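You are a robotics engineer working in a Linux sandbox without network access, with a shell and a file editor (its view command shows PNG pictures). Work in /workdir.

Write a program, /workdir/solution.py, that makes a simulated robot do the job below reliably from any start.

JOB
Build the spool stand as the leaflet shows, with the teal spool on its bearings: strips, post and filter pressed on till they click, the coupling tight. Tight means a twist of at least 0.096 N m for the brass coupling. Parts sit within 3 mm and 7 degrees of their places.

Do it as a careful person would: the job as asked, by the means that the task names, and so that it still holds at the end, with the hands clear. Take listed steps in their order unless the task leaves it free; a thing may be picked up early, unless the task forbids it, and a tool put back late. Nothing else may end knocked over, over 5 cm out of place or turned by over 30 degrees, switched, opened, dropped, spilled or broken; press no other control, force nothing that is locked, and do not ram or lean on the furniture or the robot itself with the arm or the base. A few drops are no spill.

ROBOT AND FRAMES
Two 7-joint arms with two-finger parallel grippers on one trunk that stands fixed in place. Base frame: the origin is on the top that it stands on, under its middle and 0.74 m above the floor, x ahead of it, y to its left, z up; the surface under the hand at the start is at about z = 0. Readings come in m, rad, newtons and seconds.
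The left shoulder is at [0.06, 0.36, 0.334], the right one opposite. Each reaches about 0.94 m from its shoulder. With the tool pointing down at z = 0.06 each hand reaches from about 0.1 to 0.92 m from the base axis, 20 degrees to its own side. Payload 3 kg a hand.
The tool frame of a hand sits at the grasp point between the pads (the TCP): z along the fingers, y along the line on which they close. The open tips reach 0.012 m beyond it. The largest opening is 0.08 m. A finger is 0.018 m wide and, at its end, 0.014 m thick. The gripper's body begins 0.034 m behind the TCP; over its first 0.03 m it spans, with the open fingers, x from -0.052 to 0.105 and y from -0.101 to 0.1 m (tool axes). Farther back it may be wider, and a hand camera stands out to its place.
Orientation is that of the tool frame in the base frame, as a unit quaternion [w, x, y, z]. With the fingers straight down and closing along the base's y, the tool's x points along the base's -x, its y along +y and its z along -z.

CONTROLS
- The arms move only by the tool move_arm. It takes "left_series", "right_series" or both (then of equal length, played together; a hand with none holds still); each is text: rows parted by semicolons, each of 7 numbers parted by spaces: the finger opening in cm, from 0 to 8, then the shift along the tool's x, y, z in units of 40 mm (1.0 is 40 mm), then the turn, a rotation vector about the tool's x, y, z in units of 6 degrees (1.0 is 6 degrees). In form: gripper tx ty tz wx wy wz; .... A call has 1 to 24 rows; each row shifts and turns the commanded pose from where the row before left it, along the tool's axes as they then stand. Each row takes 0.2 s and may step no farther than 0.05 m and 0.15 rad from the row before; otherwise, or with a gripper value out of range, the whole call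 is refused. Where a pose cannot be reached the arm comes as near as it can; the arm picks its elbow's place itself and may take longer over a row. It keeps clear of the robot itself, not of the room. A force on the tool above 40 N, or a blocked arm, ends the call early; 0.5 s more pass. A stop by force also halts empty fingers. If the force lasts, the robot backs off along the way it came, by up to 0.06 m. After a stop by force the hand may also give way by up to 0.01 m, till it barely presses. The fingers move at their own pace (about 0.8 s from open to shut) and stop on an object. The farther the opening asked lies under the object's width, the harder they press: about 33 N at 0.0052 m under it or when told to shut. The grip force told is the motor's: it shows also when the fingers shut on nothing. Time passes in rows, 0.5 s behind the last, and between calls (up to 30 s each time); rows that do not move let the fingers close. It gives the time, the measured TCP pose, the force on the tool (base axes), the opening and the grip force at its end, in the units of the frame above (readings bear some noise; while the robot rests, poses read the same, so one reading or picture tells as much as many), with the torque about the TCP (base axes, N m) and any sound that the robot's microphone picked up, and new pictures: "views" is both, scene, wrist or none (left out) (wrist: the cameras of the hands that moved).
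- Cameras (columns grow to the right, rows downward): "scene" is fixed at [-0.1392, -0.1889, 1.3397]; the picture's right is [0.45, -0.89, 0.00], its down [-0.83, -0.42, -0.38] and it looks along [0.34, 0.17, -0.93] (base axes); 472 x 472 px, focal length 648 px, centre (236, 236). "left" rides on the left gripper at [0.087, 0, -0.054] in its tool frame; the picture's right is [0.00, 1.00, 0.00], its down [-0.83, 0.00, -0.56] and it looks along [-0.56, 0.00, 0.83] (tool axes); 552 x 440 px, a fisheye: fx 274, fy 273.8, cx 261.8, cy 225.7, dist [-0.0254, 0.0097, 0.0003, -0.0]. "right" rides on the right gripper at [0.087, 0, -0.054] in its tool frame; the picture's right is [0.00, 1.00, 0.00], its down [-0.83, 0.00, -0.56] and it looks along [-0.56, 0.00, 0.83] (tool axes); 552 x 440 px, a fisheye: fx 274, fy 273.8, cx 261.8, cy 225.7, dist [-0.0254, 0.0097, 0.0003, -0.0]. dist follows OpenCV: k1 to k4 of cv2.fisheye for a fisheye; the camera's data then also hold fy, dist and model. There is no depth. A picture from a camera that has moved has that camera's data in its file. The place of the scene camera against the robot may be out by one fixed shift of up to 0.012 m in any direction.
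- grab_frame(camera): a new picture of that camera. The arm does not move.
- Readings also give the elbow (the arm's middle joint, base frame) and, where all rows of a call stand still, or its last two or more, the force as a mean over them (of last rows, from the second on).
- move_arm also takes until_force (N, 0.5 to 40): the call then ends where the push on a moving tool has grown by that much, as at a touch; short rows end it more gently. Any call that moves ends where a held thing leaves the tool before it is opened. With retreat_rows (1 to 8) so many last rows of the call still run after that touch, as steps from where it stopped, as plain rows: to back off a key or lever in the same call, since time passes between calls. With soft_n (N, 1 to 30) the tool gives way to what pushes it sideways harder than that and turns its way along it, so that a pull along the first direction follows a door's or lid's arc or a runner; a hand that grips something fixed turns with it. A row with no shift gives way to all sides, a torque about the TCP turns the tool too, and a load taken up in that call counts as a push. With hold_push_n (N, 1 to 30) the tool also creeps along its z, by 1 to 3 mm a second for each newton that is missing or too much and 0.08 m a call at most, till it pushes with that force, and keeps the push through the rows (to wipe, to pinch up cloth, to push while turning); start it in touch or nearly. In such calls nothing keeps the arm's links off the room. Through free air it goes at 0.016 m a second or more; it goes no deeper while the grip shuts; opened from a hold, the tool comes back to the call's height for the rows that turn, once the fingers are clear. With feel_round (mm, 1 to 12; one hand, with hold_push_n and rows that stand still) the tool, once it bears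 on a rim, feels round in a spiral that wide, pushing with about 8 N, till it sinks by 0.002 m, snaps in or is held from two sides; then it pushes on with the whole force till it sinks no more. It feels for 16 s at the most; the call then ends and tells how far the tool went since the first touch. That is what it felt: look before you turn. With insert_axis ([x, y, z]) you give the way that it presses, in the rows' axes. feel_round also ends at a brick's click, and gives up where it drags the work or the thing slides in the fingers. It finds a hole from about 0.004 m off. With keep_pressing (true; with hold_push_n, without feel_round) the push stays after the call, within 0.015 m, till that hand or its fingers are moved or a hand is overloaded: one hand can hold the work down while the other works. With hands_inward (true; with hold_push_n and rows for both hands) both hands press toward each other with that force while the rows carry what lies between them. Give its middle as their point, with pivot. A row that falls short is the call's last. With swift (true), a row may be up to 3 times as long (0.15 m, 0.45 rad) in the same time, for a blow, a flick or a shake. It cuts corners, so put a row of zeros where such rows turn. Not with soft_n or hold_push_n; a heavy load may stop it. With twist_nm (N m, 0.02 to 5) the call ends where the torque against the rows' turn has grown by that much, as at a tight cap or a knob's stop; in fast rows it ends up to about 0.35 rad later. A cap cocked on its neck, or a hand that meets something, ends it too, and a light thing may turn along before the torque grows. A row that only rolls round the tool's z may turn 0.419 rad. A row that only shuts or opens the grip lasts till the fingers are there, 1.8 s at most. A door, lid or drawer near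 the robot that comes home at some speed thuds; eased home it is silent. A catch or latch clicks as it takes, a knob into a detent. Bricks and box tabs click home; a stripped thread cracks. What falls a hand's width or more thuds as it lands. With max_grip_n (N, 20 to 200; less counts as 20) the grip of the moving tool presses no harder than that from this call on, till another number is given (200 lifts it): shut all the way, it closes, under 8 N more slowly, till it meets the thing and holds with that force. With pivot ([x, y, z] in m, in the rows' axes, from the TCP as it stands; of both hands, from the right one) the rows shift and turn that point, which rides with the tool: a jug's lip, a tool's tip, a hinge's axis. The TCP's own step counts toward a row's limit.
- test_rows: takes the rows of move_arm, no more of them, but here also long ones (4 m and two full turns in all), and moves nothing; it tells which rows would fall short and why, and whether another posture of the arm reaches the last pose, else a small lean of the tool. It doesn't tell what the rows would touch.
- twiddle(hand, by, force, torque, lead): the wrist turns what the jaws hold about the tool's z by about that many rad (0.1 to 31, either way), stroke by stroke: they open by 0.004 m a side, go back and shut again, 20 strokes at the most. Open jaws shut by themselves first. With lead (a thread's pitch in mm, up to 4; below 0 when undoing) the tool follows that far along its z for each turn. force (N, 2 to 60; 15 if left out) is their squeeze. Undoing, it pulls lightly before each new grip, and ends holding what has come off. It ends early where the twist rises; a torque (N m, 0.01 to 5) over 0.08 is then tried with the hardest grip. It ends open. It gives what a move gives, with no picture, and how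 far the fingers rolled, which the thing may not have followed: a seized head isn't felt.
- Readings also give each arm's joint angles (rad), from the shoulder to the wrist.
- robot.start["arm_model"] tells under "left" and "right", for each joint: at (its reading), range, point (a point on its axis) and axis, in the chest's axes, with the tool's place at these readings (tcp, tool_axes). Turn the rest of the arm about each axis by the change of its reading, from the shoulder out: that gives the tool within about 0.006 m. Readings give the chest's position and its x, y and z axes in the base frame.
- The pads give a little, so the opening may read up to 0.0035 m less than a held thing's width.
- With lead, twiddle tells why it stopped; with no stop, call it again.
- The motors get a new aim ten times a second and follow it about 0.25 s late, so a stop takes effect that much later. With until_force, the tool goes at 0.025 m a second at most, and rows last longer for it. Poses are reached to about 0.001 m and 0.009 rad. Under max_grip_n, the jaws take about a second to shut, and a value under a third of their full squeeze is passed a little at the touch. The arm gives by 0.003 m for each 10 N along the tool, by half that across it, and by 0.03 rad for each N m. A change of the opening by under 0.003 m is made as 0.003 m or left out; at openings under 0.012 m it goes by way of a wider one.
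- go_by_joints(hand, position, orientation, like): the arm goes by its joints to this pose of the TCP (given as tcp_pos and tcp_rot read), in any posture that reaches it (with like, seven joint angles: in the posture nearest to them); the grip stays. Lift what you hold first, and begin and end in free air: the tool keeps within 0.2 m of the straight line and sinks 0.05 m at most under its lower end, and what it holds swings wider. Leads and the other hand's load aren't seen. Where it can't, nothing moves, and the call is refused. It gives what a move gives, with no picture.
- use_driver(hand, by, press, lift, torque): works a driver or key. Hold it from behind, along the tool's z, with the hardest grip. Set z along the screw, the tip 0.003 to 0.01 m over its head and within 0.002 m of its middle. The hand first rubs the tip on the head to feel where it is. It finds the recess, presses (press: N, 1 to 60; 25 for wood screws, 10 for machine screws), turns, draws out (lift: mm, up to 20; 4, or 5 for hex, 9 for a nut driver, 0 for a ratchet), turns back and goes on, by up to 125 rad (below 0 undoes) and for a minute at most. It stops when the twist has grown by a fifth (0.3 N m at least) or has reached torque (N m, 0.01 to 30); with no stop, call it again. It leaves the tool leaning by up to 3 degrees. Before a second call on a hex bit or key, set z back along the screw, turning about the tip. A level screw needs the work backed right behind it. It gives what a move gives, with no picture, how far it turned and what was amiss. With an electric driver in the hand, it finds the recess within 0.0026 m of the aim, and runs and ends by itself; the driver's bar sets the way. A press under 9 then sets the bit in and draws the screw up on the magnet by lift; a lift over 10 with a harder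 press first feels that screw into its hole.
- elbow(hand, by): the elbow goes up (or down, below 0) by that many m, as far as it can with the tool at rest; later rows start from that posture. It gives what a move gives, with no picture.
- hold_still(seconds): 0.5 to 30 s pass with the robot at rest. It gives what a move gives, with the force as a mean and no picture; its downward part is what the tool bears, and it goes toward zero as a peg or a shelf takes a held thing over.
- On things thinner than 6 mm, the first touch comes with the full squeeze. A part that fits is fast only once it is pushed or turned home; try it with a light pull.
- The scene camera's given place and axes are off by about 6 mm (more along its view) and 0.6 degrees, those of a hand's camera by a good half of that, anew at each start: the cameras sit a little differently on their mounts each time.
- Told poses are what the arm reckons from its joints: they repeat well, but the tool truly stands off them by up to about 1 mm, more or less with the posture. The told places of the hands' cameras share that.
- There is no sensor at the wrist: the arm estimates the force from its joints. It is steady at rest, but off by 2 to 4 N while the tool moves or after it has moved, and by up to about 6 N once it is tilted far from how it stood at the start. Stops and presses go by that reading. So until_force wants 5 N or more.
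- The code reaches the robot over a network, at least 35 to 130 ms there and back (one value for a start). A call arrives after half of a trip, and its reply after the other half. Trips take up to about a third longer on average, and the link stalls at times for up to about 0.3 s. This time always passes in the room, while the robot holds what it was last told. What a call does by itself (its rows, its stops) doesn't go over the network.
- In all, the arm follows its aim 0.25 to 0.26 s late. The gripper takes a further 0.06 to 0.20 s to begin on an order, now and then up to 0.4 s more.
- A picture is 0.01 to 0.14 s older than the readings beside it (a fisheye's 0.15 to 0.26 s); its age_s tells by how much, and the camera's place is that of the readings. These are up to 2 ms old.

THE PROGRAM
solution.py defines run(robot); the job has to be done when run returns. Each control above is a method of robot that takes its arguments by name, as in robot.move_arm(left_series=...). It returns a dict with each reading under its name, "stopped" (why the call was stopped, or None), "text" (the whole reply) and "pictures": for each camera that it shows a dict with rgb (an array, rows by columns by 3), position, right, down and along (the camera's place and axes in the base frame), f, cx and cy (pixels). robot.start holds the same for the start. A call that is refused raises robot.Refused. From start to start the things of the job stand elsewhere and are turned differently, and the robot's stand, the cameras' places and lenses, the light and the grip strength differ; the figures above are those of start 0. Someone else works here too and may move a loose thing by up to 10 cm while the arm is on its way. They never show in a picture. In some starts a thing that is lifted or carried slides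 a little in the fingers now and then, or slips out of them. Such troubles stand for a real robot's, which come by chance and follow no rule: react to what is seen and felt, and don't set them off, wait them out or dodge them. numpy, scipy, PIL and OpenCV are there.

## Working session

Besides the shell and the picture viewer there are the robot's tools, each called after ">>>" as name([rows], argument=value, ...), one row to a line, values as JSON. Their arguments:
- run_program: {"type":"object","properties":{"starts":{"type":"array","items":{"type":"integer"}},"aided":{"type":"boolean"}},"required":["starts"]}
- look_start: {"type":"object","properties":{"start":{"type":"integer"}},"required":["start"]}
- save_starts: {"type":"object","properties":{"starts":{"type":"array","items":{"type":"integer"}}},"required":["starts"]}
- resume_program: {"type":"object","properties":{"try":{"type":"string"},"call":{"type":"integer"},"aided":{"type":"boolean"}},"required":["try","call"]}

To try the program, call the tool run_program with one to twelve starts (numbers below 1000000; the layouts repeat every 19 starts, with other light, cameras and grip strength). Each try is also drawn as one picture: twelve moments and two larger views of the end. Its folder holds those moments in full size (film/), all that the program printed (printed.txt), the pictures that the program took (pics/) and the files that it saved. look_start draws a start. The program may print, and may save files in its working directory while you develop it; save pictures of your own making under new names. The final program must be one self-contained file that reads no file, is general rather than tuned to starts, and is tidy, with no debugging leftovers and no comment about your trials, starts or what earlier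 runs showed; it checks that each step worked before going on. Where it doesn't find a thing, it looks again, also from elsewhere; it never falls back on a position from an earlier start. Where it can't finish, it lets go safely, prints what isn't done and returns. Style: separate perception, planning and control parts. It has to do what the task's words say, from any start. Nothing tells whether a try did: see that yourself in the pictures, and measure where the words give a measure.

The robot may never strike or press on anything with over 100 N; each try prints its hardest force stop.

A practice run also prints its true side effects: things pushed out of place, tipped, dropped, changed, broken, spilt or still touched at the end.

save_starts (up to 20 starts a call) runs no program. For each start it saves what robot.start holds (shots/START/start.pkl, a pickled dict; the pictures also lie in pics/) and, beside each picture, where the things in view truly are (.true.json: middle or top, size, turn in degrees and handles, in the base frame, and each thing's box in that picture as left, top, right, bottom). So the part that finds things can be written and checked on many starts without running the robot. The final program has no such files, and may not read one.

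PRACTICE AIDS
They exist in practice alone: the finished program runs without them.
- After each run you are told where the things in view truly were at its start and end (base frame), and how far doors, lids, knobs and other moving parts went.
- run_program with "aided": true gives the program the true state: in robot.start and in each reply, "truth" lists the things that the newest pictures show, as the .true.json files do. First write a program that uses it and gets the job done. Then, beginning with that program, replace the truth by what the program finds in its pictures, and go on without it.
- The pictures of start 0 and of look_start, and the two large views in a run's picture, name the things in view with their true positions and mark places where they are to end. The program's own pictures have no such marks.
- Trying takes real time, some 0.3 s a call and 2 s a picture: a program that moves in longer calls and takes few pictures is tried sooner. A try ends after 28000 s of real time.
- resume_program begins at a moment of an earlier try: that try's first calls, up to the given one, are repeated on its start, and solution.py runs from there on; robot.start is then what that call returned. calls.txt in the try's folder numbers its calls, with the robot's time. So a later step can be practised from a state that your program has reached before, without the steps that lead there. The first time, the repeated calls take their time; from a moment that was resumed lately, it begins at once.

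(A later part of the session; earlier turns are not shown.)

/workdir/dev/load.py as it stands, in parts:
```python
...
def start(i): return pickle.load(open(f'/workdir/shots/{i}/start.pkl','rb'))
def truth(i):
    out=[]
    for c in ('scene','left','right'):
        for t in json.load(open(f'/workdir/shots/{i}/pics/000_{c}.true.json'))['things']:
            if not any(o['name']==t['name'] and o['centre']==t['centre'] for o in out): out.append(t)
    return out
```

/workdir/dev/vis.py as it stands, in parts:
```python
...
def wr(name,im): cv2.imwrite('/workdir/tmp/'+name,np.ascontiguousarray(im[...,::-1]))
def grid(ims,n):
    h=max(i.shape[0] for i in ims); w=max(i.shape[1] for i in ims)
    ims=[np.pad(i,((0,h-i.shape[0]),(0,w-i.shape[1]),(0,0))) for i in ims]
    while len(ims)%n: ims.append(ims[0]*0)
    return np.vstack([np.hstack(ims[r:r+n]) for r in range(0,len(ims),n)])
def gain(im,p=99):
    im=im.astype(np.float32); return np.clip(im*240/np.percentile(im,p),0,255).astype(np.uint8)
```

```bash
cd /workdir && ls -la . dev dev/src runs && wc -l dev/src/*.py
```

```text
.:
total 44
drwxr-xr-x  8 agent agent 4096 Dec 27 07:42 .
drwxr-xr-x 22 root  root  4096 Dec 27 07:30 ..
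drwxr-xr-x  3 agent agent 4096 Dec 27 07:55 dev
drwxr-xr-x  2 agent agent 4096 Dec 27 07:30 pics
drwxr-xr-x  8 agent agent 4096 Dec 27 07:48 runs
drwxr-xr-x 21 agent agent 4096 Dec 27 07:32 shots
-rw-r--r--  1 agent agent 5564 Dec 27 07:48 solution.py
drwxr-xr-x  3 agent agent 4096 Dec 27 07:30 start0
drwxr-xr-x  2 agent agent 4096 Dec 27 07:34 tmp

dev:
total 32
drwxr-xr-x 3 agent agent 4096 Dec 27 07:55 .
drwxr-xr-x 8 agent agent 4096 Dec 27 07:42 ..
-rw-r--r-- 1 agent agent  202 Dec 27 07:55 build.py
-rw-r--r-- 1 agent agent 1241 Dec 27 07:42 kin0.py
-rw-r--r-- 1 agent agent 2249 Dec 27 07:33 lib0.py
-rw-r--r-- 1 agent agent  600 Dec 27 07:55 load.py
drwxr-xr-x 2 agent agent 4096 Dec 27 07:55 src
-rw-r--r-- 1 agent agent 1601 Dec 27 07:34 vis.py

dev/src:
total 44
drwxr-xr-x 2 agent agent  4096 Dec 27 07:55 .
drwxr-xr-x 3 agent agent  4096 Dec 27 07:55 ..
-rw-r--r-- 1 agent agent  5300 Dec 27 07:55 00_head.py
-rw-r--r-- 1 agent agent   979 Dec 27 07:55 10_hand.py
-rw-r--r-- 1 agent agent 12529 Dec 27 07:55 40_kin.py
-rw-r--r-- 1 agent agent  4731 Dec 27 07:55 60_arm.py

runs:
total 32
drwxr-xr-x 8 agent agent 4096 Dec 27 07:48 .
drwxr-xr-x 8 agent agent 4096 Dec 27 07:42 ..
drwxr-xr-x 3 agent agent 4096 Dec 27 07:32 002_start3
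drwxr-xr-x 4 agent agent 4096 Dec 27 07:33 003_start3
drwxr-xr-x 4 agent agent 4096 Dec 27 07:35 004_start3
drwxr-xr-x 4 agent agent 4096 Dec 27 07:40 005_start18
drwxr-xr-x 4 agent agent 4096 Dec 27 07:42 006_start17
drwxr-xr-x 4 agent agent 4096 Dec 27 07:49 007_start17
  145 dev/src/00_head.py
   19 dev/src/10_hand.py
  249 dev/src/40_kin.py
  107 dev/src/60_arm.py
  520 total
```

```bash
cd /workdir && cat dev/src/00_head.py dev/src/10_hand.py dev/src/40_kin.py dev/src/60_arm.py dev/load.py dev/build.py dev/vis.py
```

```text
"""Builds the spool stand of the leaflet with two arms.

The file has four parts: geometry and the shapes of the kit, perception, planning, and control.
Lengths are in metres, angles in radians, and poses are 4 x 4 matrices in the base frame.
"""
import itertools

import cv2
import numpy as np
from scipy import ndimage
from scipy.spatial.transform import Rotation

MM = 0.001
DEG = np.pi / 180
SIDES = ("left", "right")
OTHER = {"left": "right", "right": "left"}


class Trouble(Exception):
    """A step did not work out; the text tells what was seen or felt."""


# ======================================================================================
# Geometry
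# ======================================================================================

def pose_of(rot=np.eye(3), pos=(0, 0, 0)):
    pose = np.eye(4)
    pose[:3, :3], pose[:3, 3] = rot, pos
    return pose


def shift(x=0.0, y=0.0, z=0.0):
    return pose_of(pos=(x, y, z))


def turn(x=0.0, y=0.0, z=0.0):
    """The rotation with this rotation vector."""
    return pose_of(cv2.Rodrigues(np.array([x, y, z], float))[0])


def from_axes(y, z, pos=(0, 0, 0)):
    """The pose with this z axis whose y axis is as near to the given one as can be."""
    z = unit(z)
    x = unit(np.cross(y, z))
    return pose_of(np.stack([x, np.cross(z, x), z], 1), pos)


def inverse(pose):
    return pose_of(pose[:3, :3].T, -pose[:3, :3].T @ pose[:3, 3])


def apply(pose, points):
    return np.asarray(points, float) @ pose[:3, :3].T + pose[:3, 3]


def unit(vectors):
    vectors = np.asarray(vectors, float)
    return vectors / (np.linalg.norm(vectors, axis=-1, keepdims=True) + 1e-12)


def rotvec(rot):
    return Rotation.from_matrix(rot[:3, :3]).as_rotvec()


def yaw_of(pose):
    return np.arctan2(pose[1, 0], pose[0, 0])


def apart(a, b):
    """Distance and angle between two poses."""
    return np.linalg.norm(a[:3, 3] - b[:3, 3]), np.linalg.norm(rotvec(a[:3, :3].T @ b[:3, :3]))


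def between(a, b, step, angle_step):
    """Poses on the straight way from a (left out) to b, no farther apart than the steps."""
    distance, angle = apart(a, b)
    count = max(1, int(np.ceil(max(distance / step, angle / angle_step))))
    vector = rotvec(a[:3, :3].T @ b[:3, :3])
    return [pose_of(a[:3, :3] @ turn(*vector * f)[:3, :3], a[:3, 3] + f * (b[:3, 3] - a[:3, 3]))
            for f in np.arange(1, count + 1) / count]


class Boxes:
    """A set of oriented boxes."""

    def __init__(self, poses=(), halves=()):
        self.poses = np.array(poses, float).reshape(-1, 4, 4)
        self.halves = np.array(halves, float).reshape(-1, 3)

    @staticmethod
    def spans(*spans):
        """Boxes from (x0, x1, y0, y1, z0, z1) in millimetres."""
        spans = np.array(spans, float).reshape(-1, 3, 2) * MM
        return Boxes([shift(*s.mean(1)) for s in spans], np.abs(spans[..., 1] - spans[..., 0]) / 2)

    def __add__(self, other):
        return Boxes(np.concatenate([self.poses, other.poses]), np.concatenate([self.halves, other.halves]))

    def __len__(self):
        return len(self.halves)

    def moved(self, pose):
        return Boxes(pose @ self.poses, self.halves)

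    def grown(self, margin):
        return Boxes(self.poses, self.halves + margin)

    def distances(self, points):
        """Signed distance of each point to each box."""
        rots = self.poses[:, :3, :3]
        local = points @ rots.transpose(1, 0, 2).reshape(3, -1)
        local = local.reshape(*points.shape[:-1], -1, 3) - np.einsum("bi,bij->bj", self.poses[:, :3, 3], rots)
        over = np.abs(local) - self.halves
        x, y, z = over[..., 0], over[..., 1], over[..., 2]
        outside = np.sqrt(np.maximum(x, 0) ** 2 + np.maximum(y, 0) ** 2 + np.maximum(z, 0) ** 2)
        return outside + np.minimum(np.maximum(np.maximum(x, y), z), 0)

    def hide(self, eye, points):
        """Which of the points lie behind a box as seen from the eye."""
        rots = self.poses[:, :3, :3]
        origin = np.einsum("bi,bij->bj", eye - self.poses[:, :3, 3], rots)
        rays = np.einsum("ni,bij->nbj", points - eye, rots) + 1e-12
        one, two = (-self.halves - origin) / rays, (self.halves - origin) / rays
        enter, leave = np.minimum(one, two).max(-1), np.maximum(one, two).min(-1)
        return ((enter < leave) & (enter > 0) & (enter < 1)).any(-1)


def box_gaps(poses_a, halves_a, poses_b, halves_b):
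    """For pairs of boxes, the widest gap along a separating axis (below zero: they overlap)."""
    rot_a = poses_a[:, :3, :3]
    c = rot_a.transpose(0, 2, 1) @ poses_b[:, :3, :3]
    t = np.einsum("ni,nij->nj", poses_b[:, :3, 3] - poses_a[:, :3, 3], rot_a)
    m = np.abs(c)
    face_a = np.abs(t) - halves_a - np.einsum("nij,nj->ni", m, halves_b)
    face_b = np.abs(np.einsum("ni,nij->nj", t, c)) - halves_b - np.einsum("nij,ni->nj", m, halves_a)
    i, k = [1, 2, 0], [2, 0, 1]
    edge = (np.abs(t[:, k, None] * c[:, i] - t[:, i, None] * c[:, k])
            - halves_a[:, i, None] * m[:, k] - halves_a[:, k, None] * m[:, i]
            - halves_b[:, None, i] * m[:, :, k] - halves_b[:, None, k] * m[:, :, i])
    length = np.sqrt(np.maximum(1 - c * c, 1e-9))
    edge = np.where(length > 0.05, edge / length, -np.inf)
    return np.maximum(np.maximum(face_a.max(1), face_b.max(1)), edge.max((1, 2)))


# ======================================================================================
# Shapes of the hand and of the kit
# ======================================================================================

TIP = 0.012             # how far the fingers reach beyond the TCP
LENS = from_axes((-0.8262, 0, -0.5634), (-0.5634, 0, 0.8262), (0.087, 0, -0.054))   # camera in the tool frame
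DOWN = turn(y=np.pi)    # fingers down, camera towards the robot

GRIPPER = Boxes.spans((-20, 20, -102, 102, -60, -34), (-23, 23, -102, 102, -100, -60), (-31, 31, -55, 55, -104, -55))
CAMERA = Boxes.spans((-22, 22, -10, 24, -26, 1)).moved(LENS) + Boxes.spans((25, 85, -12, 12, -125, -85))
PALM = GRIPPER + CAMERA + Boxes.spans((-52.5, 0, -18, 18, -100, -46))


def finger_boxes(opening):
    half = opening / 2 / MM
    return Boxes.spans(*[span for s in (1, -1) for span in (
        (-9, 9, s * half, s * (half + 14.5), -9, 12), (-10.5, 10.5, s * half, s * (half + 26), -34, -9))])


# ======================================================================================
# Planning: the arms' kinematics, clearances and paths
# ======================================================================================

# Modified Denavit-Hartenberg rows (a, d, alpha) from the shoulder out, and the tool's length.
LINKS = [(0, 0, 0), (0, 0, -np.pi / 2), (0, 0.316, np.pi / 2), (0.0825, 0, np.pi / 2),
         (-0.0825, 0.384, -np.pi / 2), (0, 0, np.pi / 2), (0.088, 0, np.pi / 2)]
TOOL_LENGTH = 0.207
JOINT_ZERO = np.array([0, 0, 0, 0, 0, np.pi, np.pi])

# Balls that cover the links: (link, x, y, z, radius).
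LINK_BALLS = np.array([
    (0, 0, -0.07, 0, 0.06), (1, 0, 0, 0.07, 0.06), (1, 0, -0.09, 0.02, 0.06), (1, 0, -0.17, 0, 0.06),
    (2, 0, 0, -0.08, 0.06), (2, 0.04, 0.04, -0.02, 0.06), (2, 0.0825, 0.06, 0, 0.055),
    (3, 0, 0, 0.06, 0.055), (3, -0.05, 0.05, 0.03, 0.06), (3, -0.0825, 0.10, 0, 0.06),
    (4, 0, 0, -0.22, 0.06), (4, 0, 0.05, -0.17, 0.05), (4, 0, 0.08, -0.12, 0.04), (4, 0, 0.085, -0.06, 0.042),
    (4, 0, 0.08, 0, 0.055), (4, 0, 0.035, 0, 0.05), (5, 0, 0, 0, 0.05), (5, 0.045, 0, 0, 0.05),
    (5, 0.088, 0.045, 0, 0.052), (5, 0.088, -0.01, 0, 0.05), (6, 0, 0, 0.075, 0.047),
    (6, 0.045, 0.02, 0.08, 0.028), (6, 0.045, -0.02, 0.08, 0.028)])
WRIST_BALLS = LINK_BALLS[:, 0] >= 5
ARM_MARGIN = 0.015


class Kinematics:
    """Forward and inverse kinematics of one arm."""

    def __init__(self, side, start):
        model = start["arm_model"][side]
        mirror = np.sign(model["axis"][0][2])
        self.signs = np.array([mirror, 1, mirror, -1, mirror, -1, mirror])
        self.shoulder = np.add(start["chest position"], model["point"][0])
        self.low, self.high = np.array(model["range"]).T

    @staticmethod
    def link(index, angles):
        a, d, alpha = LINKS[index]
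        c, s, ca, sa = np.cos(angles), np.sin(angles), np.cos(alpha), np.sin(alpha)
        out = np.zeros((len(angles), 4, 4))
        out[:, 0, 0], out[:, 0, 1] = c, -s
        out[:, 1, 0], out[:, 1, 1], out[:, 2, 0], out[:, 2, 1] = s * ca, c * ca, s * sa, c * sa
        out[:, 1, 2], out[:, 2, 2], out[:, :, 3] = -sa, ca, (a, -d * sa, d * ca, 1)
        return out

    def frames(self, joints):
        """For each posture, the frames of the seven links and of the tool."""
        angles = np.atleast_2d(joints) * self.signs + JOINT_ZERO
        frame, out = shift(*self.shoulder), []
        for index in range(7):
            frame = frame @ self.link(index, angles[:, index])
            out.append(frame)
        return np.stack(out + [frame @ shift(z=TOOL_LENGTH)], 1)

    def tool(self, joints):
        return self.frames(joints)[0, 7]

    @staticmethod
    def balls(frames):
        links = frames[:, LINK_BALLS[:, 0].astype(int)]
        return np.einsum("nbij,bj->nbi", links[..., :3, :3], LINK_BALLS[:, 1:4]) + links[..., :3, 3]

    def slack(self, joints):
        """How far the nearest joint is from its limit."""
        return np.minimum(joints - self.low, self.high - joints).min(-1)

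    def strain(self, joints):
        """How awkward postures are: joints near their limits, the elbow low or stretched, the wrist twisted."""
        room = np.minimum(joints - self.low, self.high - joints)
        room[..., 3] += 0.15
        return ((np.maximum(0.45 - room, 0) ** 2).sum(-1) * 12 + 0.6 * joints[..., 2] ** 2 + 0.12 * joints[..., 4] ** 2
                + 0.08 * joints[..., 0] ** 2 + 6 * np.maximum(1.0 - joints[..., 3], 0) ** 2)

    def postures(self, pose, slack=0.06):
        """Postures that reach the pose, over the last joint's range, the easiest first."""
        last = np.arange(self.low[6], self.high[6], 0.04) * self.signs[6] + np.pi
        wrist = pose @ shift(z=-TOOL_LENGTH) @ np.linalg.inv(self.link(6, last))
        back = np.einsum("ni,nij->nj", self.shoulder - wrist[:, :3, 3], wrist[:, :3, :3])
        upper, fore = complex(-LINKS[3][0], -LINKS[2][1]), complex(LINKS[4][0], LINKS[4][1])
        cosine = (abs(upper) ** 2 + abs(fore) ** 2 - (back ** 2).sum(1)) / (2 * abs(upper) * abs(fore))
        elbow = np.angle(upper) - np.angle(fore) + np.arccos(np.clip(cosine, -1, 1))
        span = upper * np.exp(-1j * elbow) - fore
        sine = back[:, 2] / (span.real + 1e-12)
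        keep = (np.abs(cosine) < 1) & (np.abs(sine) < 1)
        last, wrist, back, elbow, span, sine = (v[keep] for v in (last, wrist, back, elbow, span, sine))
        found = []
        for roll in (np.arcsin(sine), np.pi - np.arcsin(sine)):
            bend = np.arctan2(span.imag, span.real * np.cos(roll)) - np.arctan2(back[:, 1], back[:, 0])
            outer = self.link(3, elbow) @ self.link(4, roll) @ self.link(5, bend)
            r = wrist[:, :3, :3] @ outer[:, :3, :3].transpose(0, 2, 1)
            for s in (1, -1):
                found.append(np.stack([np.arctan2(s * r[:, 1, 2], s * r[:, 0, 2]),
                                       s * np.arccos(np.clip(r[:, 2, 2], -1, 1)),
                                       np.arctan2(s * r[:, 2, 1], -s * r[:, 2, 0]), elbow, roll, bend, last], 1))
        middle = (self.low + self.high) / 2
        joints = ((np.concatenate(found) - JOINT_ZERO) * self.signs - middle + np.pi) % (2 * np.pi) - np.pi + middle
        joints = joints[self.slack(joints) > slack]
        return joints[np.argsort(self.strain(joints))]

    def follow(self, joints, poses):
        """The postures with which the arm follows the poses by the least joint motion; None where it cannot."""
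        out = []
        for pose in poses:
            for _ in range(6):
                frames = self.frames(joints)[0]
                error = np.r_[pose[:3, 3] - frames[7, :3, 3], rotvec(pose[:3, :3] @ frames[7, :3, :3].T)]
                if np.abs(error).max() < 3e-4:
                    break
                axes = frames[:7, :3, 2] * self.signs[:, None]
                jacobian = np.vstack([np.cross(axes, frames[7, :3, 3] - frames[:7, :3, 3]).T, axes.T])
                joints = joints + jacobian.T @ np.linalg.solve(jacobian @ jacobian.T + 1e-4 * np.eye(6), error)
            else:
                return None
            if self.slack(joints) < 0.02:
                return None
            out.append(joints)
        return np.array(out)


class Clearance:
    """Tells how far one arm, with its hand and load, stays from the room, itself and the other arm."""

    def __init__(self, kinematics, opening, things, load=Boxes(), other=None, margin=3 * MM):
        """things: boxes to avoid; load: boxes in the tool frame; other: the other arm's (kinematics, joints, boxes)."""
        self.kinematics = kinematics
        self.hand = PALM.grown(margin) + finger_boxes(opening) + load
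        self.things = things
        self.far_balls = np.zeros((0, 4))
        if other is not None:
            frames = other[0].frames(other[1])
            self.things = things + other[2].moved(frames[0, 7])
            self.far_balls = np.c_[other[0].balls(frames)[0], LINK_BALLS[:, 4]]
            self.things = self.things + arm_foot(other[0].shoulder)
        self.foot = arm_foot(kinematics.shoulder)

    def of_hand(self, tools):
        """Clearance of the hand alone at these tool poses, up to 5 cm."""
        boxes = tools[:, None] @ self.hand.poses
        things = self.things + self.foot
        reach = np.linalg.norm(self.hand.halves, axis=1)
        near = things.distances(boxes[..., :3, 3]) - reach[:, None] < 0.05
        n, h, t = np.nonzero(near)
        gaps = np.full(len(tools), 0.05)
        if len(n):
            np.minimum.at(gaps, n, box_gaps(boxes[n, h], self.hand.halves[h], things.poses[t], things.halves[t]))
        if len(self.far_balls):
            gaps = np.minimum(gaps, self.hand_to_balls(tools, self.far_balls[None, :, :3], self.far_balls[:, 3]))
        return gaps

    def hand_to_balls(self, tools, centres, radii):
        local = (centres - tools[:, None, :3, 3]) @ tools[:, :3, :3]
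        return (self.hand.distances(local).min(-1) - radii).min(-1) - 5 * MM

    def of_arm(self, joints):
        """Clearance of the links in these postures."""
        frames = self.kinematics.frames(joints)
        balls, radii = self.kinematics.balls(frames), LINK_BALLS[:, 4] + ARM_MARGIN
        gaps = (self.things.distances(balls).min(-1) - radii).min(-1)
        gaps = np.minimum(gaps, (self.foot.distances(balls[:, 12:]).min(-1) - radii[12:]).min(-1))
        gaps = np.minimum(gaps, self.hand_to_balls(frames[:, 7], balls[:, :12], LINK_BALLS[:12, 4]))
        pairs = np.linalg.norm(balls[:, WRIST_BALLS, None] - balls[:, None, :4], axis=-1)
        gaps = np.minimum(gaps, (pairs - LINK_BALLS[WRIST_BALLS, 4, None] - LINK_BALLS[:4, 4]).min((1, 2)))
        if len(self.far_balls):
            pairs = np.linalg.norm(balls[:, :, None] - self.far_balls[:, :3], axis=-1)
            gaps = np.minimum(gaps, (pairs - radii[:, None] - self.far_balls[:, 3]).min((1, 2)))
        return gaps

    def of(self, joints):
        return np.minimum(self.of_arm(joints), self.of_hand(self.kinematics.frames(joints)[:, 7]))


def arm_foot(shoulder):
    """The fixed column under a shoulder."""
    foot = Boxes.spans((-155, 72, -80, 80, 0, 70), (-90, 62, -65, 65, 70, 140), (-58, 58, -58, 58, 140, 280))
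    return foot.moved(shift(shoulder[0], shoulder[1]))


def plan_line(clearance, poses, near=None, tries=12):
    """Finds postures for straight moves through the poses; gives (cost, first posture, last posture) or None."""
    kinematics = clearance.kinematics
    way = [poses[0]] + [p for a, b in zip(poses, poses[1:]) for p in between(a, b, 0.015, 0.12)]
    if clearance.of_hand(np.array(way)).min() < 0:
        return None
    ends = kinematics.postures(way[-1])
    if not len(ends):
        return None
    gaps = clearance.of_arm(ends)
    costs = kinematics.strain(ends) + 40 * np.maximum(0.02 - gaps, 0)
    if near is not None:
        costs = costs + 0.25 * np.linalg.norm(ends - near, axis=1)
    tried = []
    for index in np.argsort(costs):
        if gaps[index] < 0 or any(np.abs(ends[index] - q).max() < 0.15 for q in tried):
            continue
        tried.append(ends[index])
        back = kinematics.follow(ends[index], way[::-1])
        if back is not None and clearance.of_arm(back).min() > 0 and kinematics.slack(back).min() > 0.05:
            return costs[index] + 0.3 * kinematics.strain(back[-1]), back[-1], ends[index]
        if len(tried) >= tries:
            break
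    return None


def plan_path(clearance, start, goal, rng, wanted=0.025):
    """Postures between which straight joint moves lead from start to goal; None if none are found."""
    kinematics = clearance.kinematics
    ends = np.array([start, goal])
    end_gaps = np.minimum(clearance.of(ends), wanted) - 2 * MM
    levers = np.array([0.6, 0.6, 0.5, 0.5, 0.25, 0.25, 0.12])

    def free(a, b):
        steps = np.linspace(a, b, 2 + int(np.abs(b - a) @ levers / 0.025))
        away = np.abs(steps[:, None] - ends) @ levers
        needed = np.minimum((end_gaps + 0.06 * away).min(1), wanted)
        return all((clearance.of(steps[k::4]) >= needed[k::4]).all() for k in (2, 0, 1, 3) if len(steps) > k)

    def shorten(path):
        out = [path[0]]
        while len(path) > 1:
            index = next(i for i in range(len(path) - 1, 0, -1) if i == 1 or free(path[0], path[i]))
            path = path[index:]
            out.append(path[0])
        return out

    if free(start, goal):
        return [goal]
    trees = [([start], [-1]), ([goal], [-1])]
    for attempt in range(1500):
        spread = 0.25 + min(attempt / 200, 1.0)
        aim = start + rng.random() * (goal - start) + rng.normal(size=7) * spread - np.array([0, 0.3, 0, 0.2, 0, 0, 0])
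        aim = np.clip(aim, kinematics.low + 0.12, kinematics.high - 0.12)
        if clearance.of(aim)[0] < wanted or kinematics.tool(aim)[2, 3] < 0.12:
            continue
        joined = []
        for nodes, parents in trees:
            index = int(np.argmin(np.abs(np.array(nodes) - aim) @ levers))
            if free(nodes[index], aim):
                nodes.append(aim)
                parents.append(index)
                joined.append(len(nodes) - 1)
        if len(joined) == 2:
            halves = []
            for (nodes, parents), index in zip(trees, joined):
                halves.append([])
                while index >= 0:
                    halves[-1].append(nodes[index])
                    index = parents[index]
            return shorten(halves[0][::-1] + halves[1][1:])[1:]
    return None


# ======================================================================================
# Control: moving one arm
# ======================================================================================

class Link:
    """The line to the robot; keeps its latest readings."""

    def __init__(self, robot):
        self.robot = robot
        self.readings = dict(robot.start)

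    def call(self, name, **arguments):
        try:
            reply = getattr(self.robot, name)(**arguments)
        except self.robot.Refused as refusal:
            raise Trouble(f"{name} was refused: {refusal}") from None
        self.readings.update(reply)
        return reply


class Arm:
    """One arm: its readings, its grip and its straight and joint moves."""

    def __init__(self, link, side):
        self.link, self.side = link, side
        self.kinematics = Kinematics(side, link.readings)
        self.aim = self.pose            # the pose last commanded
        self.grip = self.opening        # the opening last commanded

    def reading(self, name):
        return np.array(self.link.readings[f"{self.side}_{name}"])

    @property
    def pose(self):
        return pose_of(Rotation.from_quat(np.roll(self.reading("tcp_rot"), -1)).as_matrix(), self.reading("tcp_pos"))

    @property
    def joints(self):
        return self.reading("joint angles")

    @property
    def opening(self):
        return float(self.reading("gripper_width"))

    @property
    def force(self):
        return self.reading("wrist_force")

    def play(self, poses, grips=None, **options):
        """Sends the poses as rows; gives the last reply."""
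        rows, before = [], self.aim
        for pose, grip in zip(poses, grips or [self.grip] * len(poses)):
            step = inverse(before) @ pose
            numbers = [np.clip(grip * 100, 0, 8), *step[:3, 3] / 0.04, *rotvec(step) / (6 * DEG)]
            rows.append(" ".join(f"{n:.5f}" for n in numbers))
            before, self.grip = pose, grip
        for first in range(0, len(rows), 24):
            reply = self.link.call("move_arm", **{f"{self.side}_series": "; ".join(rows[first:first + 24])}, **options)
            if reply["stopped"]:
                break
        distance, angle = apart(self.pose, before)
        gave_way = reply["stopped"] or "hold_push_n" in options or distance > 12 * MM or angle > 4 * DEG
        self.aim = self.pose if gave_way else before
        return reply

    def line(self, *goals, step=0.025, rest=0, **options):
        """Moves straight through the goals, by this step for each row."""
        poses = [p for a, b in zip((self.aim, *goals), goals) for p in between(a, b, step, min(0.12, step * 12))]
        return self.play(poses + [goals[-1]] * rest, **options)

    def reach(self, *goals, **options):
        """A straight move that has to arrive."""
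        reply = self.line(*goals, **options)
        distance, angle = apart(self.pose, goals[-1])
        if reply["stopped"] or distance > 5 * MM or angle > 3 * DEG:
            raise Trouble(f"the {self.side} arm ended {distance / MM:.0f} mm short: {reply['stopped']}")

    def settle(self, goal, within=0.3 * MM, tries=4):
        """Corrects the commanded pose till the measured one is at the goal."""
        for _ in range(tries):
            distance, angle = apart(self.pose, goal)
            if distance < within and angle < 0.4 * DEG:
                break
            error = goal @ inverse(self.pose)
            aim = pose_of((error @ self.aim)[:3, :3], self.aim[:3, 3] + goal[:3, 3] - self.pose[:3, 3])
            self.line(aim if apart(aim, goal)[0] < 1.2 * MM else goal, step=0.004)

    def set_grip(self, opening, force=200):
        """Opens or shuts the fingers and waits for them."""
        return self.play([self.aim] * 2, [opening] * 2, max_grip_n=force)

    def swing(self, path):
        """Goes by the joints through these postures, in short legs."""
        before = self.joints
        for posture in path:
            legs = int(np.ceil(np.abs((posture - before) / [0.7, 0.6, 0.9, 0.7, 1.2, 1.0, 1.8]).max()))
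            for joints in np.linspace(before, posture, legs + 1)[1:]:
                goal = self.kinematics.tool(joints)
                quaternion = np.roll(Rotation.from_matrix(goal[:3, :3]).as_quat(), 1)
                reply = self.link.call("go_by_joints", hand=self.side, position=goal[:3, 3].tolist(),
                                       orientation=quaternion.tolist(), like=joints.tolist())
                self.aim = self.pose if reply["stopped"] else goal
                if reply["stopped"]:
                    raise Trouble(f"the {self.side} arm was stopped on its way: {reply['stopped']}")
            before = posture


import glob,pickle,json,time,sys
sys.path.insert(0,'/workdir/dev')
for _f in sorted(glob.glob('/workdir/dev/src/*.py')): exec(compile(open(_f).read(),_f,'exec'))
np.set_printoptions(precision=3,suppress=True,linewidth=170)
from vis import wr,grid,gain
def start(i): return pickle.load(open(f'/workdir/shots/{i}/start.pkl','rb'))
def truth(i):
    out=[]
    for c in ('scene','left','right'):
        for t in json.load(open(f'/workdir/shots/{i}/pics/000_{c}.true.json'))['things']:
            if not any(o['name']==t['name'] and o['centre']==t['centre'] for o in out): out.append(t)
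    return out
import sys,glob
src=''.join(open(f).read() for f in sorted(glob.glob('/workdir/dev/src/*.py')))
for f in sys.argv[1:]: src+='\n'+open(f).read()
open('/workdir/solution.py','w').write(src.rstrip()+'\n')
import numpy as np, cv2, pickle, json
def project(pic,P):
    P=np.asarray(P,float)-np.asarray(pic['position'])
    x=P@np.asarray(pic['right']); y=P@np.asarray(pic['down']); z=P@np.asarray(pic['along'])
    if 'dist' in pic:
        r=np.hypot(x,y)+1e-12; t=np.arctan2(r,z); k=pic['dist']; t2=t*t
        td=t*(1+t2*(k[0]+t2*(k[1]+t2*(k[2]+t2*k[3]))))
        return np.stack([pic['cx']+pic['f']*td*x/r,pic['cy']+pic['fy']*td*y/r],-1)
    return np.stack([pic['cx']+pic['f']*x/z,pic['cy']+pic['f']*y/z],-1)
def ortho(pic,origin,ex,ey,w,h,res):
    u=(np.arange(int(w/res))+.5)*res-w/2; v=(np.arange(int(h/res))+.5)*res-h/2
    P=np.asarray(origin)+u[None,:,None]*np.asarray(ex)+v[:,None,None]*np.asarray(ey)
    m=project(pic,P).astype(np.float32)
    return cv2.remap(pic['rgb'],m[...,0],m[...,1],cv2.INTER_CUBIC)
def pin(pic,target,fov_w,size=600,up=None):
    d=np.asarray(target)-pic['position']; L=np.linalg.norm(d); d=d/L
    ex=np.asarray(pic['right']) if up is None else np.cross(d,up)
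    ex=ex-d*(ex@d); ex/=np.linalg.norm(ex); ey=np.cross(d,ex)
    return ortho(pic,target,ex,ey,fov_w,fov_w,fov_w/size*0.99999)
def wr(name,im): cv2.imwrite('/workdir/tmp/'+name,np.ascontiguousarray(im[...,::-1]))
def grid(ims,n):
    h=max(i.shape[0] for i in ims); w=max(i.shape[1] for i in ims)
    ims=[np.pad(i,((0,h-i.shape[0]),(0,w-i.shape[1]),(0,0))) for i in ims]
    while len(ims)%n: ims.append(ims[0]*0)
    return np.vstack([np.hstack(ims[r:r+n]) for r in range(0,len(ims),n)])
def gain(im,p=99):
    im=im.astype(np.float32); return np.clip(im*240/np.percentile(im,p),0,255).astype(np.uint8)
```

View /workdir/start0/pics/000_scene.png

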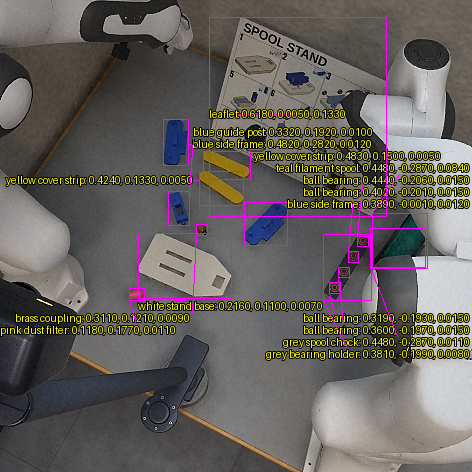

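View /workdir/start0/pics/000_left.png

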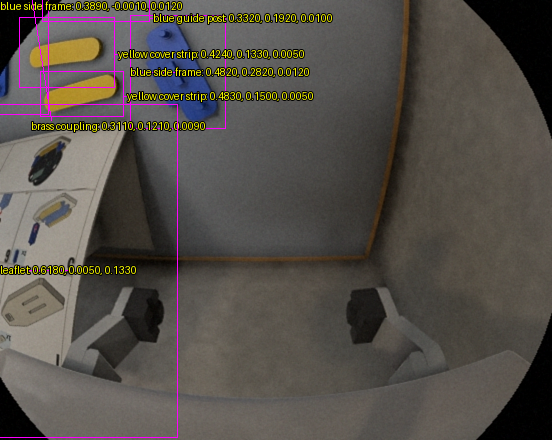

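```bash
cd /workdir && ls tmp && python3 - <<'E'
exec(open('dev/load.py').read())
for t in truth(3): print(t)
s=start(3); print(s['arm_model']['left']); print(s['text'][:1500] if 'text' in s else s.keys())
E
```

```text
a.png
b.png
c.png
{'name': 'white stand base', 'centre': [0.329, -0.006, 0.007], 'size': [0.1, 0.192, 0.014], 'yaw': 87.0, 'tilt': 0, 'foot_top_z': [0.0, 0.014], 'box': [207, 141, 263, 235]}
{'name': 'blue side frame', 'centre': [0.478, 0.307, 0.012], 'size': [0.118, 0.049, 0.024], 'yaw': 112.0, 'tilt': 0, 'foot_top_z': [0.0, 0.024], 'box': [53, 132, 106, 173]}
{'name': 'blue side frame', 'centre': [0.364, 0.135, 0.012], 'size': [0.118, 0.049, 0.024], 'yaw': -92.0, 'tilt': 0, 'foot_top_z': [0.0, 0.024], 'box': [138, 171, 195, 200]}
{'name': 'ball bearing', 'centre': [0.174, -0.125, 0.015], 'size': [0.022, 0.022, 0.007], 'yaw': -103.0, 'tilt': 0, 'foot_top_z': [0.011, 0.018], 'box': [302, 243, 313, 254]}
{'name': 'ball bearing', 'centre': [0.215, -0.134, 0.015], 'size': [0.022, 0.022, 0.007], 'yaw': -103.0, 'tilt': 0, 'foot_top_z': [0.011, 0.018], 'box': [302, 223, 313, 234]}
{'name': 'ball bearing', 'centre': [0.256, -0.144, 0.015], 'size': [0.022, 0.022, 0.007], 'yaw': -103.0, 'tilt': 0, 'foot_top_z': [0.011, 0.018], 'box': [303, 203, 314, 214]}
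{'name': 'ball bearing', 'centre': [0.297, -0.153, 0.015], 'size': [0.022, 0.022, 0.007], 'yaw': -103.0, 'tilt': 0, 'foot_top_z': [0.011, 0.018], 'box': [303, 183, 314, 194]}
{'name': 'teal filament spool', 'centre': [0.353, -0.26, 0.084], 'size': [0.16, 0.16, 0.056], 'yaw': -12.0, 'tilt': 90, 'foot_top_z': [0.004, 0.164], 'box': [338, 101, 386, 184]}
{'name': 'yellow cover strip', 'centre': [0.428, 0.135, 0.005], 'size': [0.118, 0.028, 0.009], 'yaw': -93.0, 'tilt': 0, 'foot_top_z': [0.0, 0.009], 'box': [134, 147, 190, 167]}
{'name': 'yellow cover strip', 'centre': [0.477, 0.153, 0.005], 'size': [0.118, 0.028, 0.009], 'yaw': -91.0, 'tilt': 0, 'foot_top_z': [0.0, 0.009], 'box': [121, 126, 177, 148]}
{'name': 'blue guide post', 'centre': [0.266, 0.341, 0.01], 'size': [0.026, 0.02, 0.077], 'yaw': 96.0, 'tilt': 90, 'foot_top_z': [0.0, 0.02], 'box': [66, 232, 90, 270]}
{'name': 'brass coupling', 'centre': [0.238, 0.272, 0.009], 'size': [0.018, 0.021, 0.023], 'yaw': -83.0, 'tilt': 90, 'foot_top_z': [0.0, 0.018], 'box': [106, 253, 119, 264]}
{'name': 'pink dust filter', 'centre': [0.29, 0.191, 0.011], 'size': [0.022, 0.022, 0.028], 'yaw': -32.0, 'tilt': 90, 'foot_top_z': [0.0, 0.022], 'box': [139, 218, 153, 233]}
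{'name': 'leaflet', 'centre': [0.617, -0.002, 0.133], 'size': [0.42, 0.193, 0.265], 'yaw': -91.0, 'tilt': 0, 'foot_top_z': [0.0, 0.265], 'box': [93, 0, 314, 120]}
{'name': 'blue radio module', 'centre': [0.425, -0.395, 0.007], 'size': [0.023, 0.025, 0.014], 'yaw': -90.0, 'tilt': 0, 'foot_top_z': [0.0, 0.015], 'box': [398, 103, 412, 117]}
{'name': 'grey spool chock', 'centre': [0.353, -0.26, 0.011], 'size': [0.072, 0.104, 0.022], 'yaw': -102.0, 'tilt': 0, 'foot_top_z': [0.0, 0.022], 'box': [333, 128, 366, 179]}
{'at': [0.17034, 0.037, 0.07941, 2.14361, -0.00262, 0.96028, 0.25028], 'range': [[-2.86234, 2.86234], [-1.72788, 1.72788], [-2.86234, 2.86234], [0.10472, 3.03687], [-2.86234, 2.86234], [-0.57596, 3.12414], [-3.64774, 2.07694]], 'point': [[0.06, 0.36, 0.0], [0.06, 0.36, 0.0], [0.0715, 0.358, 0.3158], [0.1514, 0.3376, 0.3128], [0.5021, 0.2477, 0.1605], [0.5021, 0.2477, 0.1605], [0.5874, 0.2257, 0.0536]], 'axis': [[0.0, 0.0, -1.0], [0.1696, 0.9855, 0.0], [-0.0365, 0.0063, -0.9993], [0.2472, 0.969, -0.0029], [-0.7939, 0.2043, 0.5727], [0.2487, 0.9686, -0.0007], [-0.0006, 0.0009, 1.0]], 'slides': [False, False, False, False, False, False, False], 'tcp': [0.5875, 0.2256, -0.0464], 'tool_axes': [[-1.0, 0.001, -0.0006], [0.001, 1.0, -0.0009], [0.0006, -0.0009, -1.0]]}
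clock: 0.0
left_tcp_pos: [0.5876, 0.2258, 0.2875]
left_tcp_rot: [0.0, 0.0, 1.0, -0.001]
left_wrist_force: [0.0, 0.0, 0.0]
left_ft_torque: [0.0, 0.0, 0.0]
left_gripper_width: 0.08
left_grasp_force: 0.1
left_joint angles: [0.171, 0.037, 0.079, 2.143, -0.003, 0.96, 0.25]
left_elbow: [0.151, 0.3379, 0.647]
right_tcp_pos: [0.6109, -0.253, 0.3007]
right_tcp_rot: [0.0, 0.0, 1.0, 0.0]
right_wrist_force: [0.0, 0.0, 0.0]
right_ft_torque: [0.0, 0.0, 0.0]
right_gripper_width: 0.08
right_grasp_force: 0.1
right_joint angles: [0.103, 0.072, 0.089, 2.065, -0.007, 1.007, 0.197]
right_elbow: [0.1631, -0.342, 0.6429]
chest position: [-0.0, -0.0, 0.334]
chest axes: [[1.0, 0.0004, 0.0], [-0.0004, 1.0, 0.0], [0.0, 0.0, 1.0]]
```

```bash
cd /workdir && python3 - <<'E'
exec(open('dev/load.py').read())
import vis
S=pickle.load(open('runs/003_start3/shots.pkl','rb'))
print(len(S))
best=[]
for p in S:
    print(np.round(p['position'],3),np.round(p['along'],2))
S4=pickle.load(open('runs/004_start3/shots.pkl','rb'))
wr('a.png',grid([gain(p['rgb']) for p in S4[:9]],3))
wr('b.png',grid([gain(p['rgb']) for p in S4[9:]],3))
wr('c.png',grid([gain(p['rgb']) for p in S],2))
E
```

```text
10
[0.529 0.151 0.279] [ 0.82 -0.   -0.57]
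[0.529 0.051 0.278] [ 0.83 -0.   -0.56]
[ 0.529 -0.05   0.279] [ 0.83  0.   -0.56]
[ 0.529 -0.15   0.28 ] [ 0.83 -0.01 -0.56]
[ 0.488 -0.149  0.215] [ 0.83 -0.01 -0.56]
[ 0.486 -0.051  0.218] [ 0.83 -0.   -0.56]
[0.487 0.051 0.216] [ 0.83 -0.   -0.56]
[0.486 0.15  0.216] [ 0.83  0.   -0.56]
[0.441 0.102 0.169] [ 0.6 -0.  -0.8]
[ 0.441 -0.1    0.17 ] [ 0.59  0.   -0.8 ]
```

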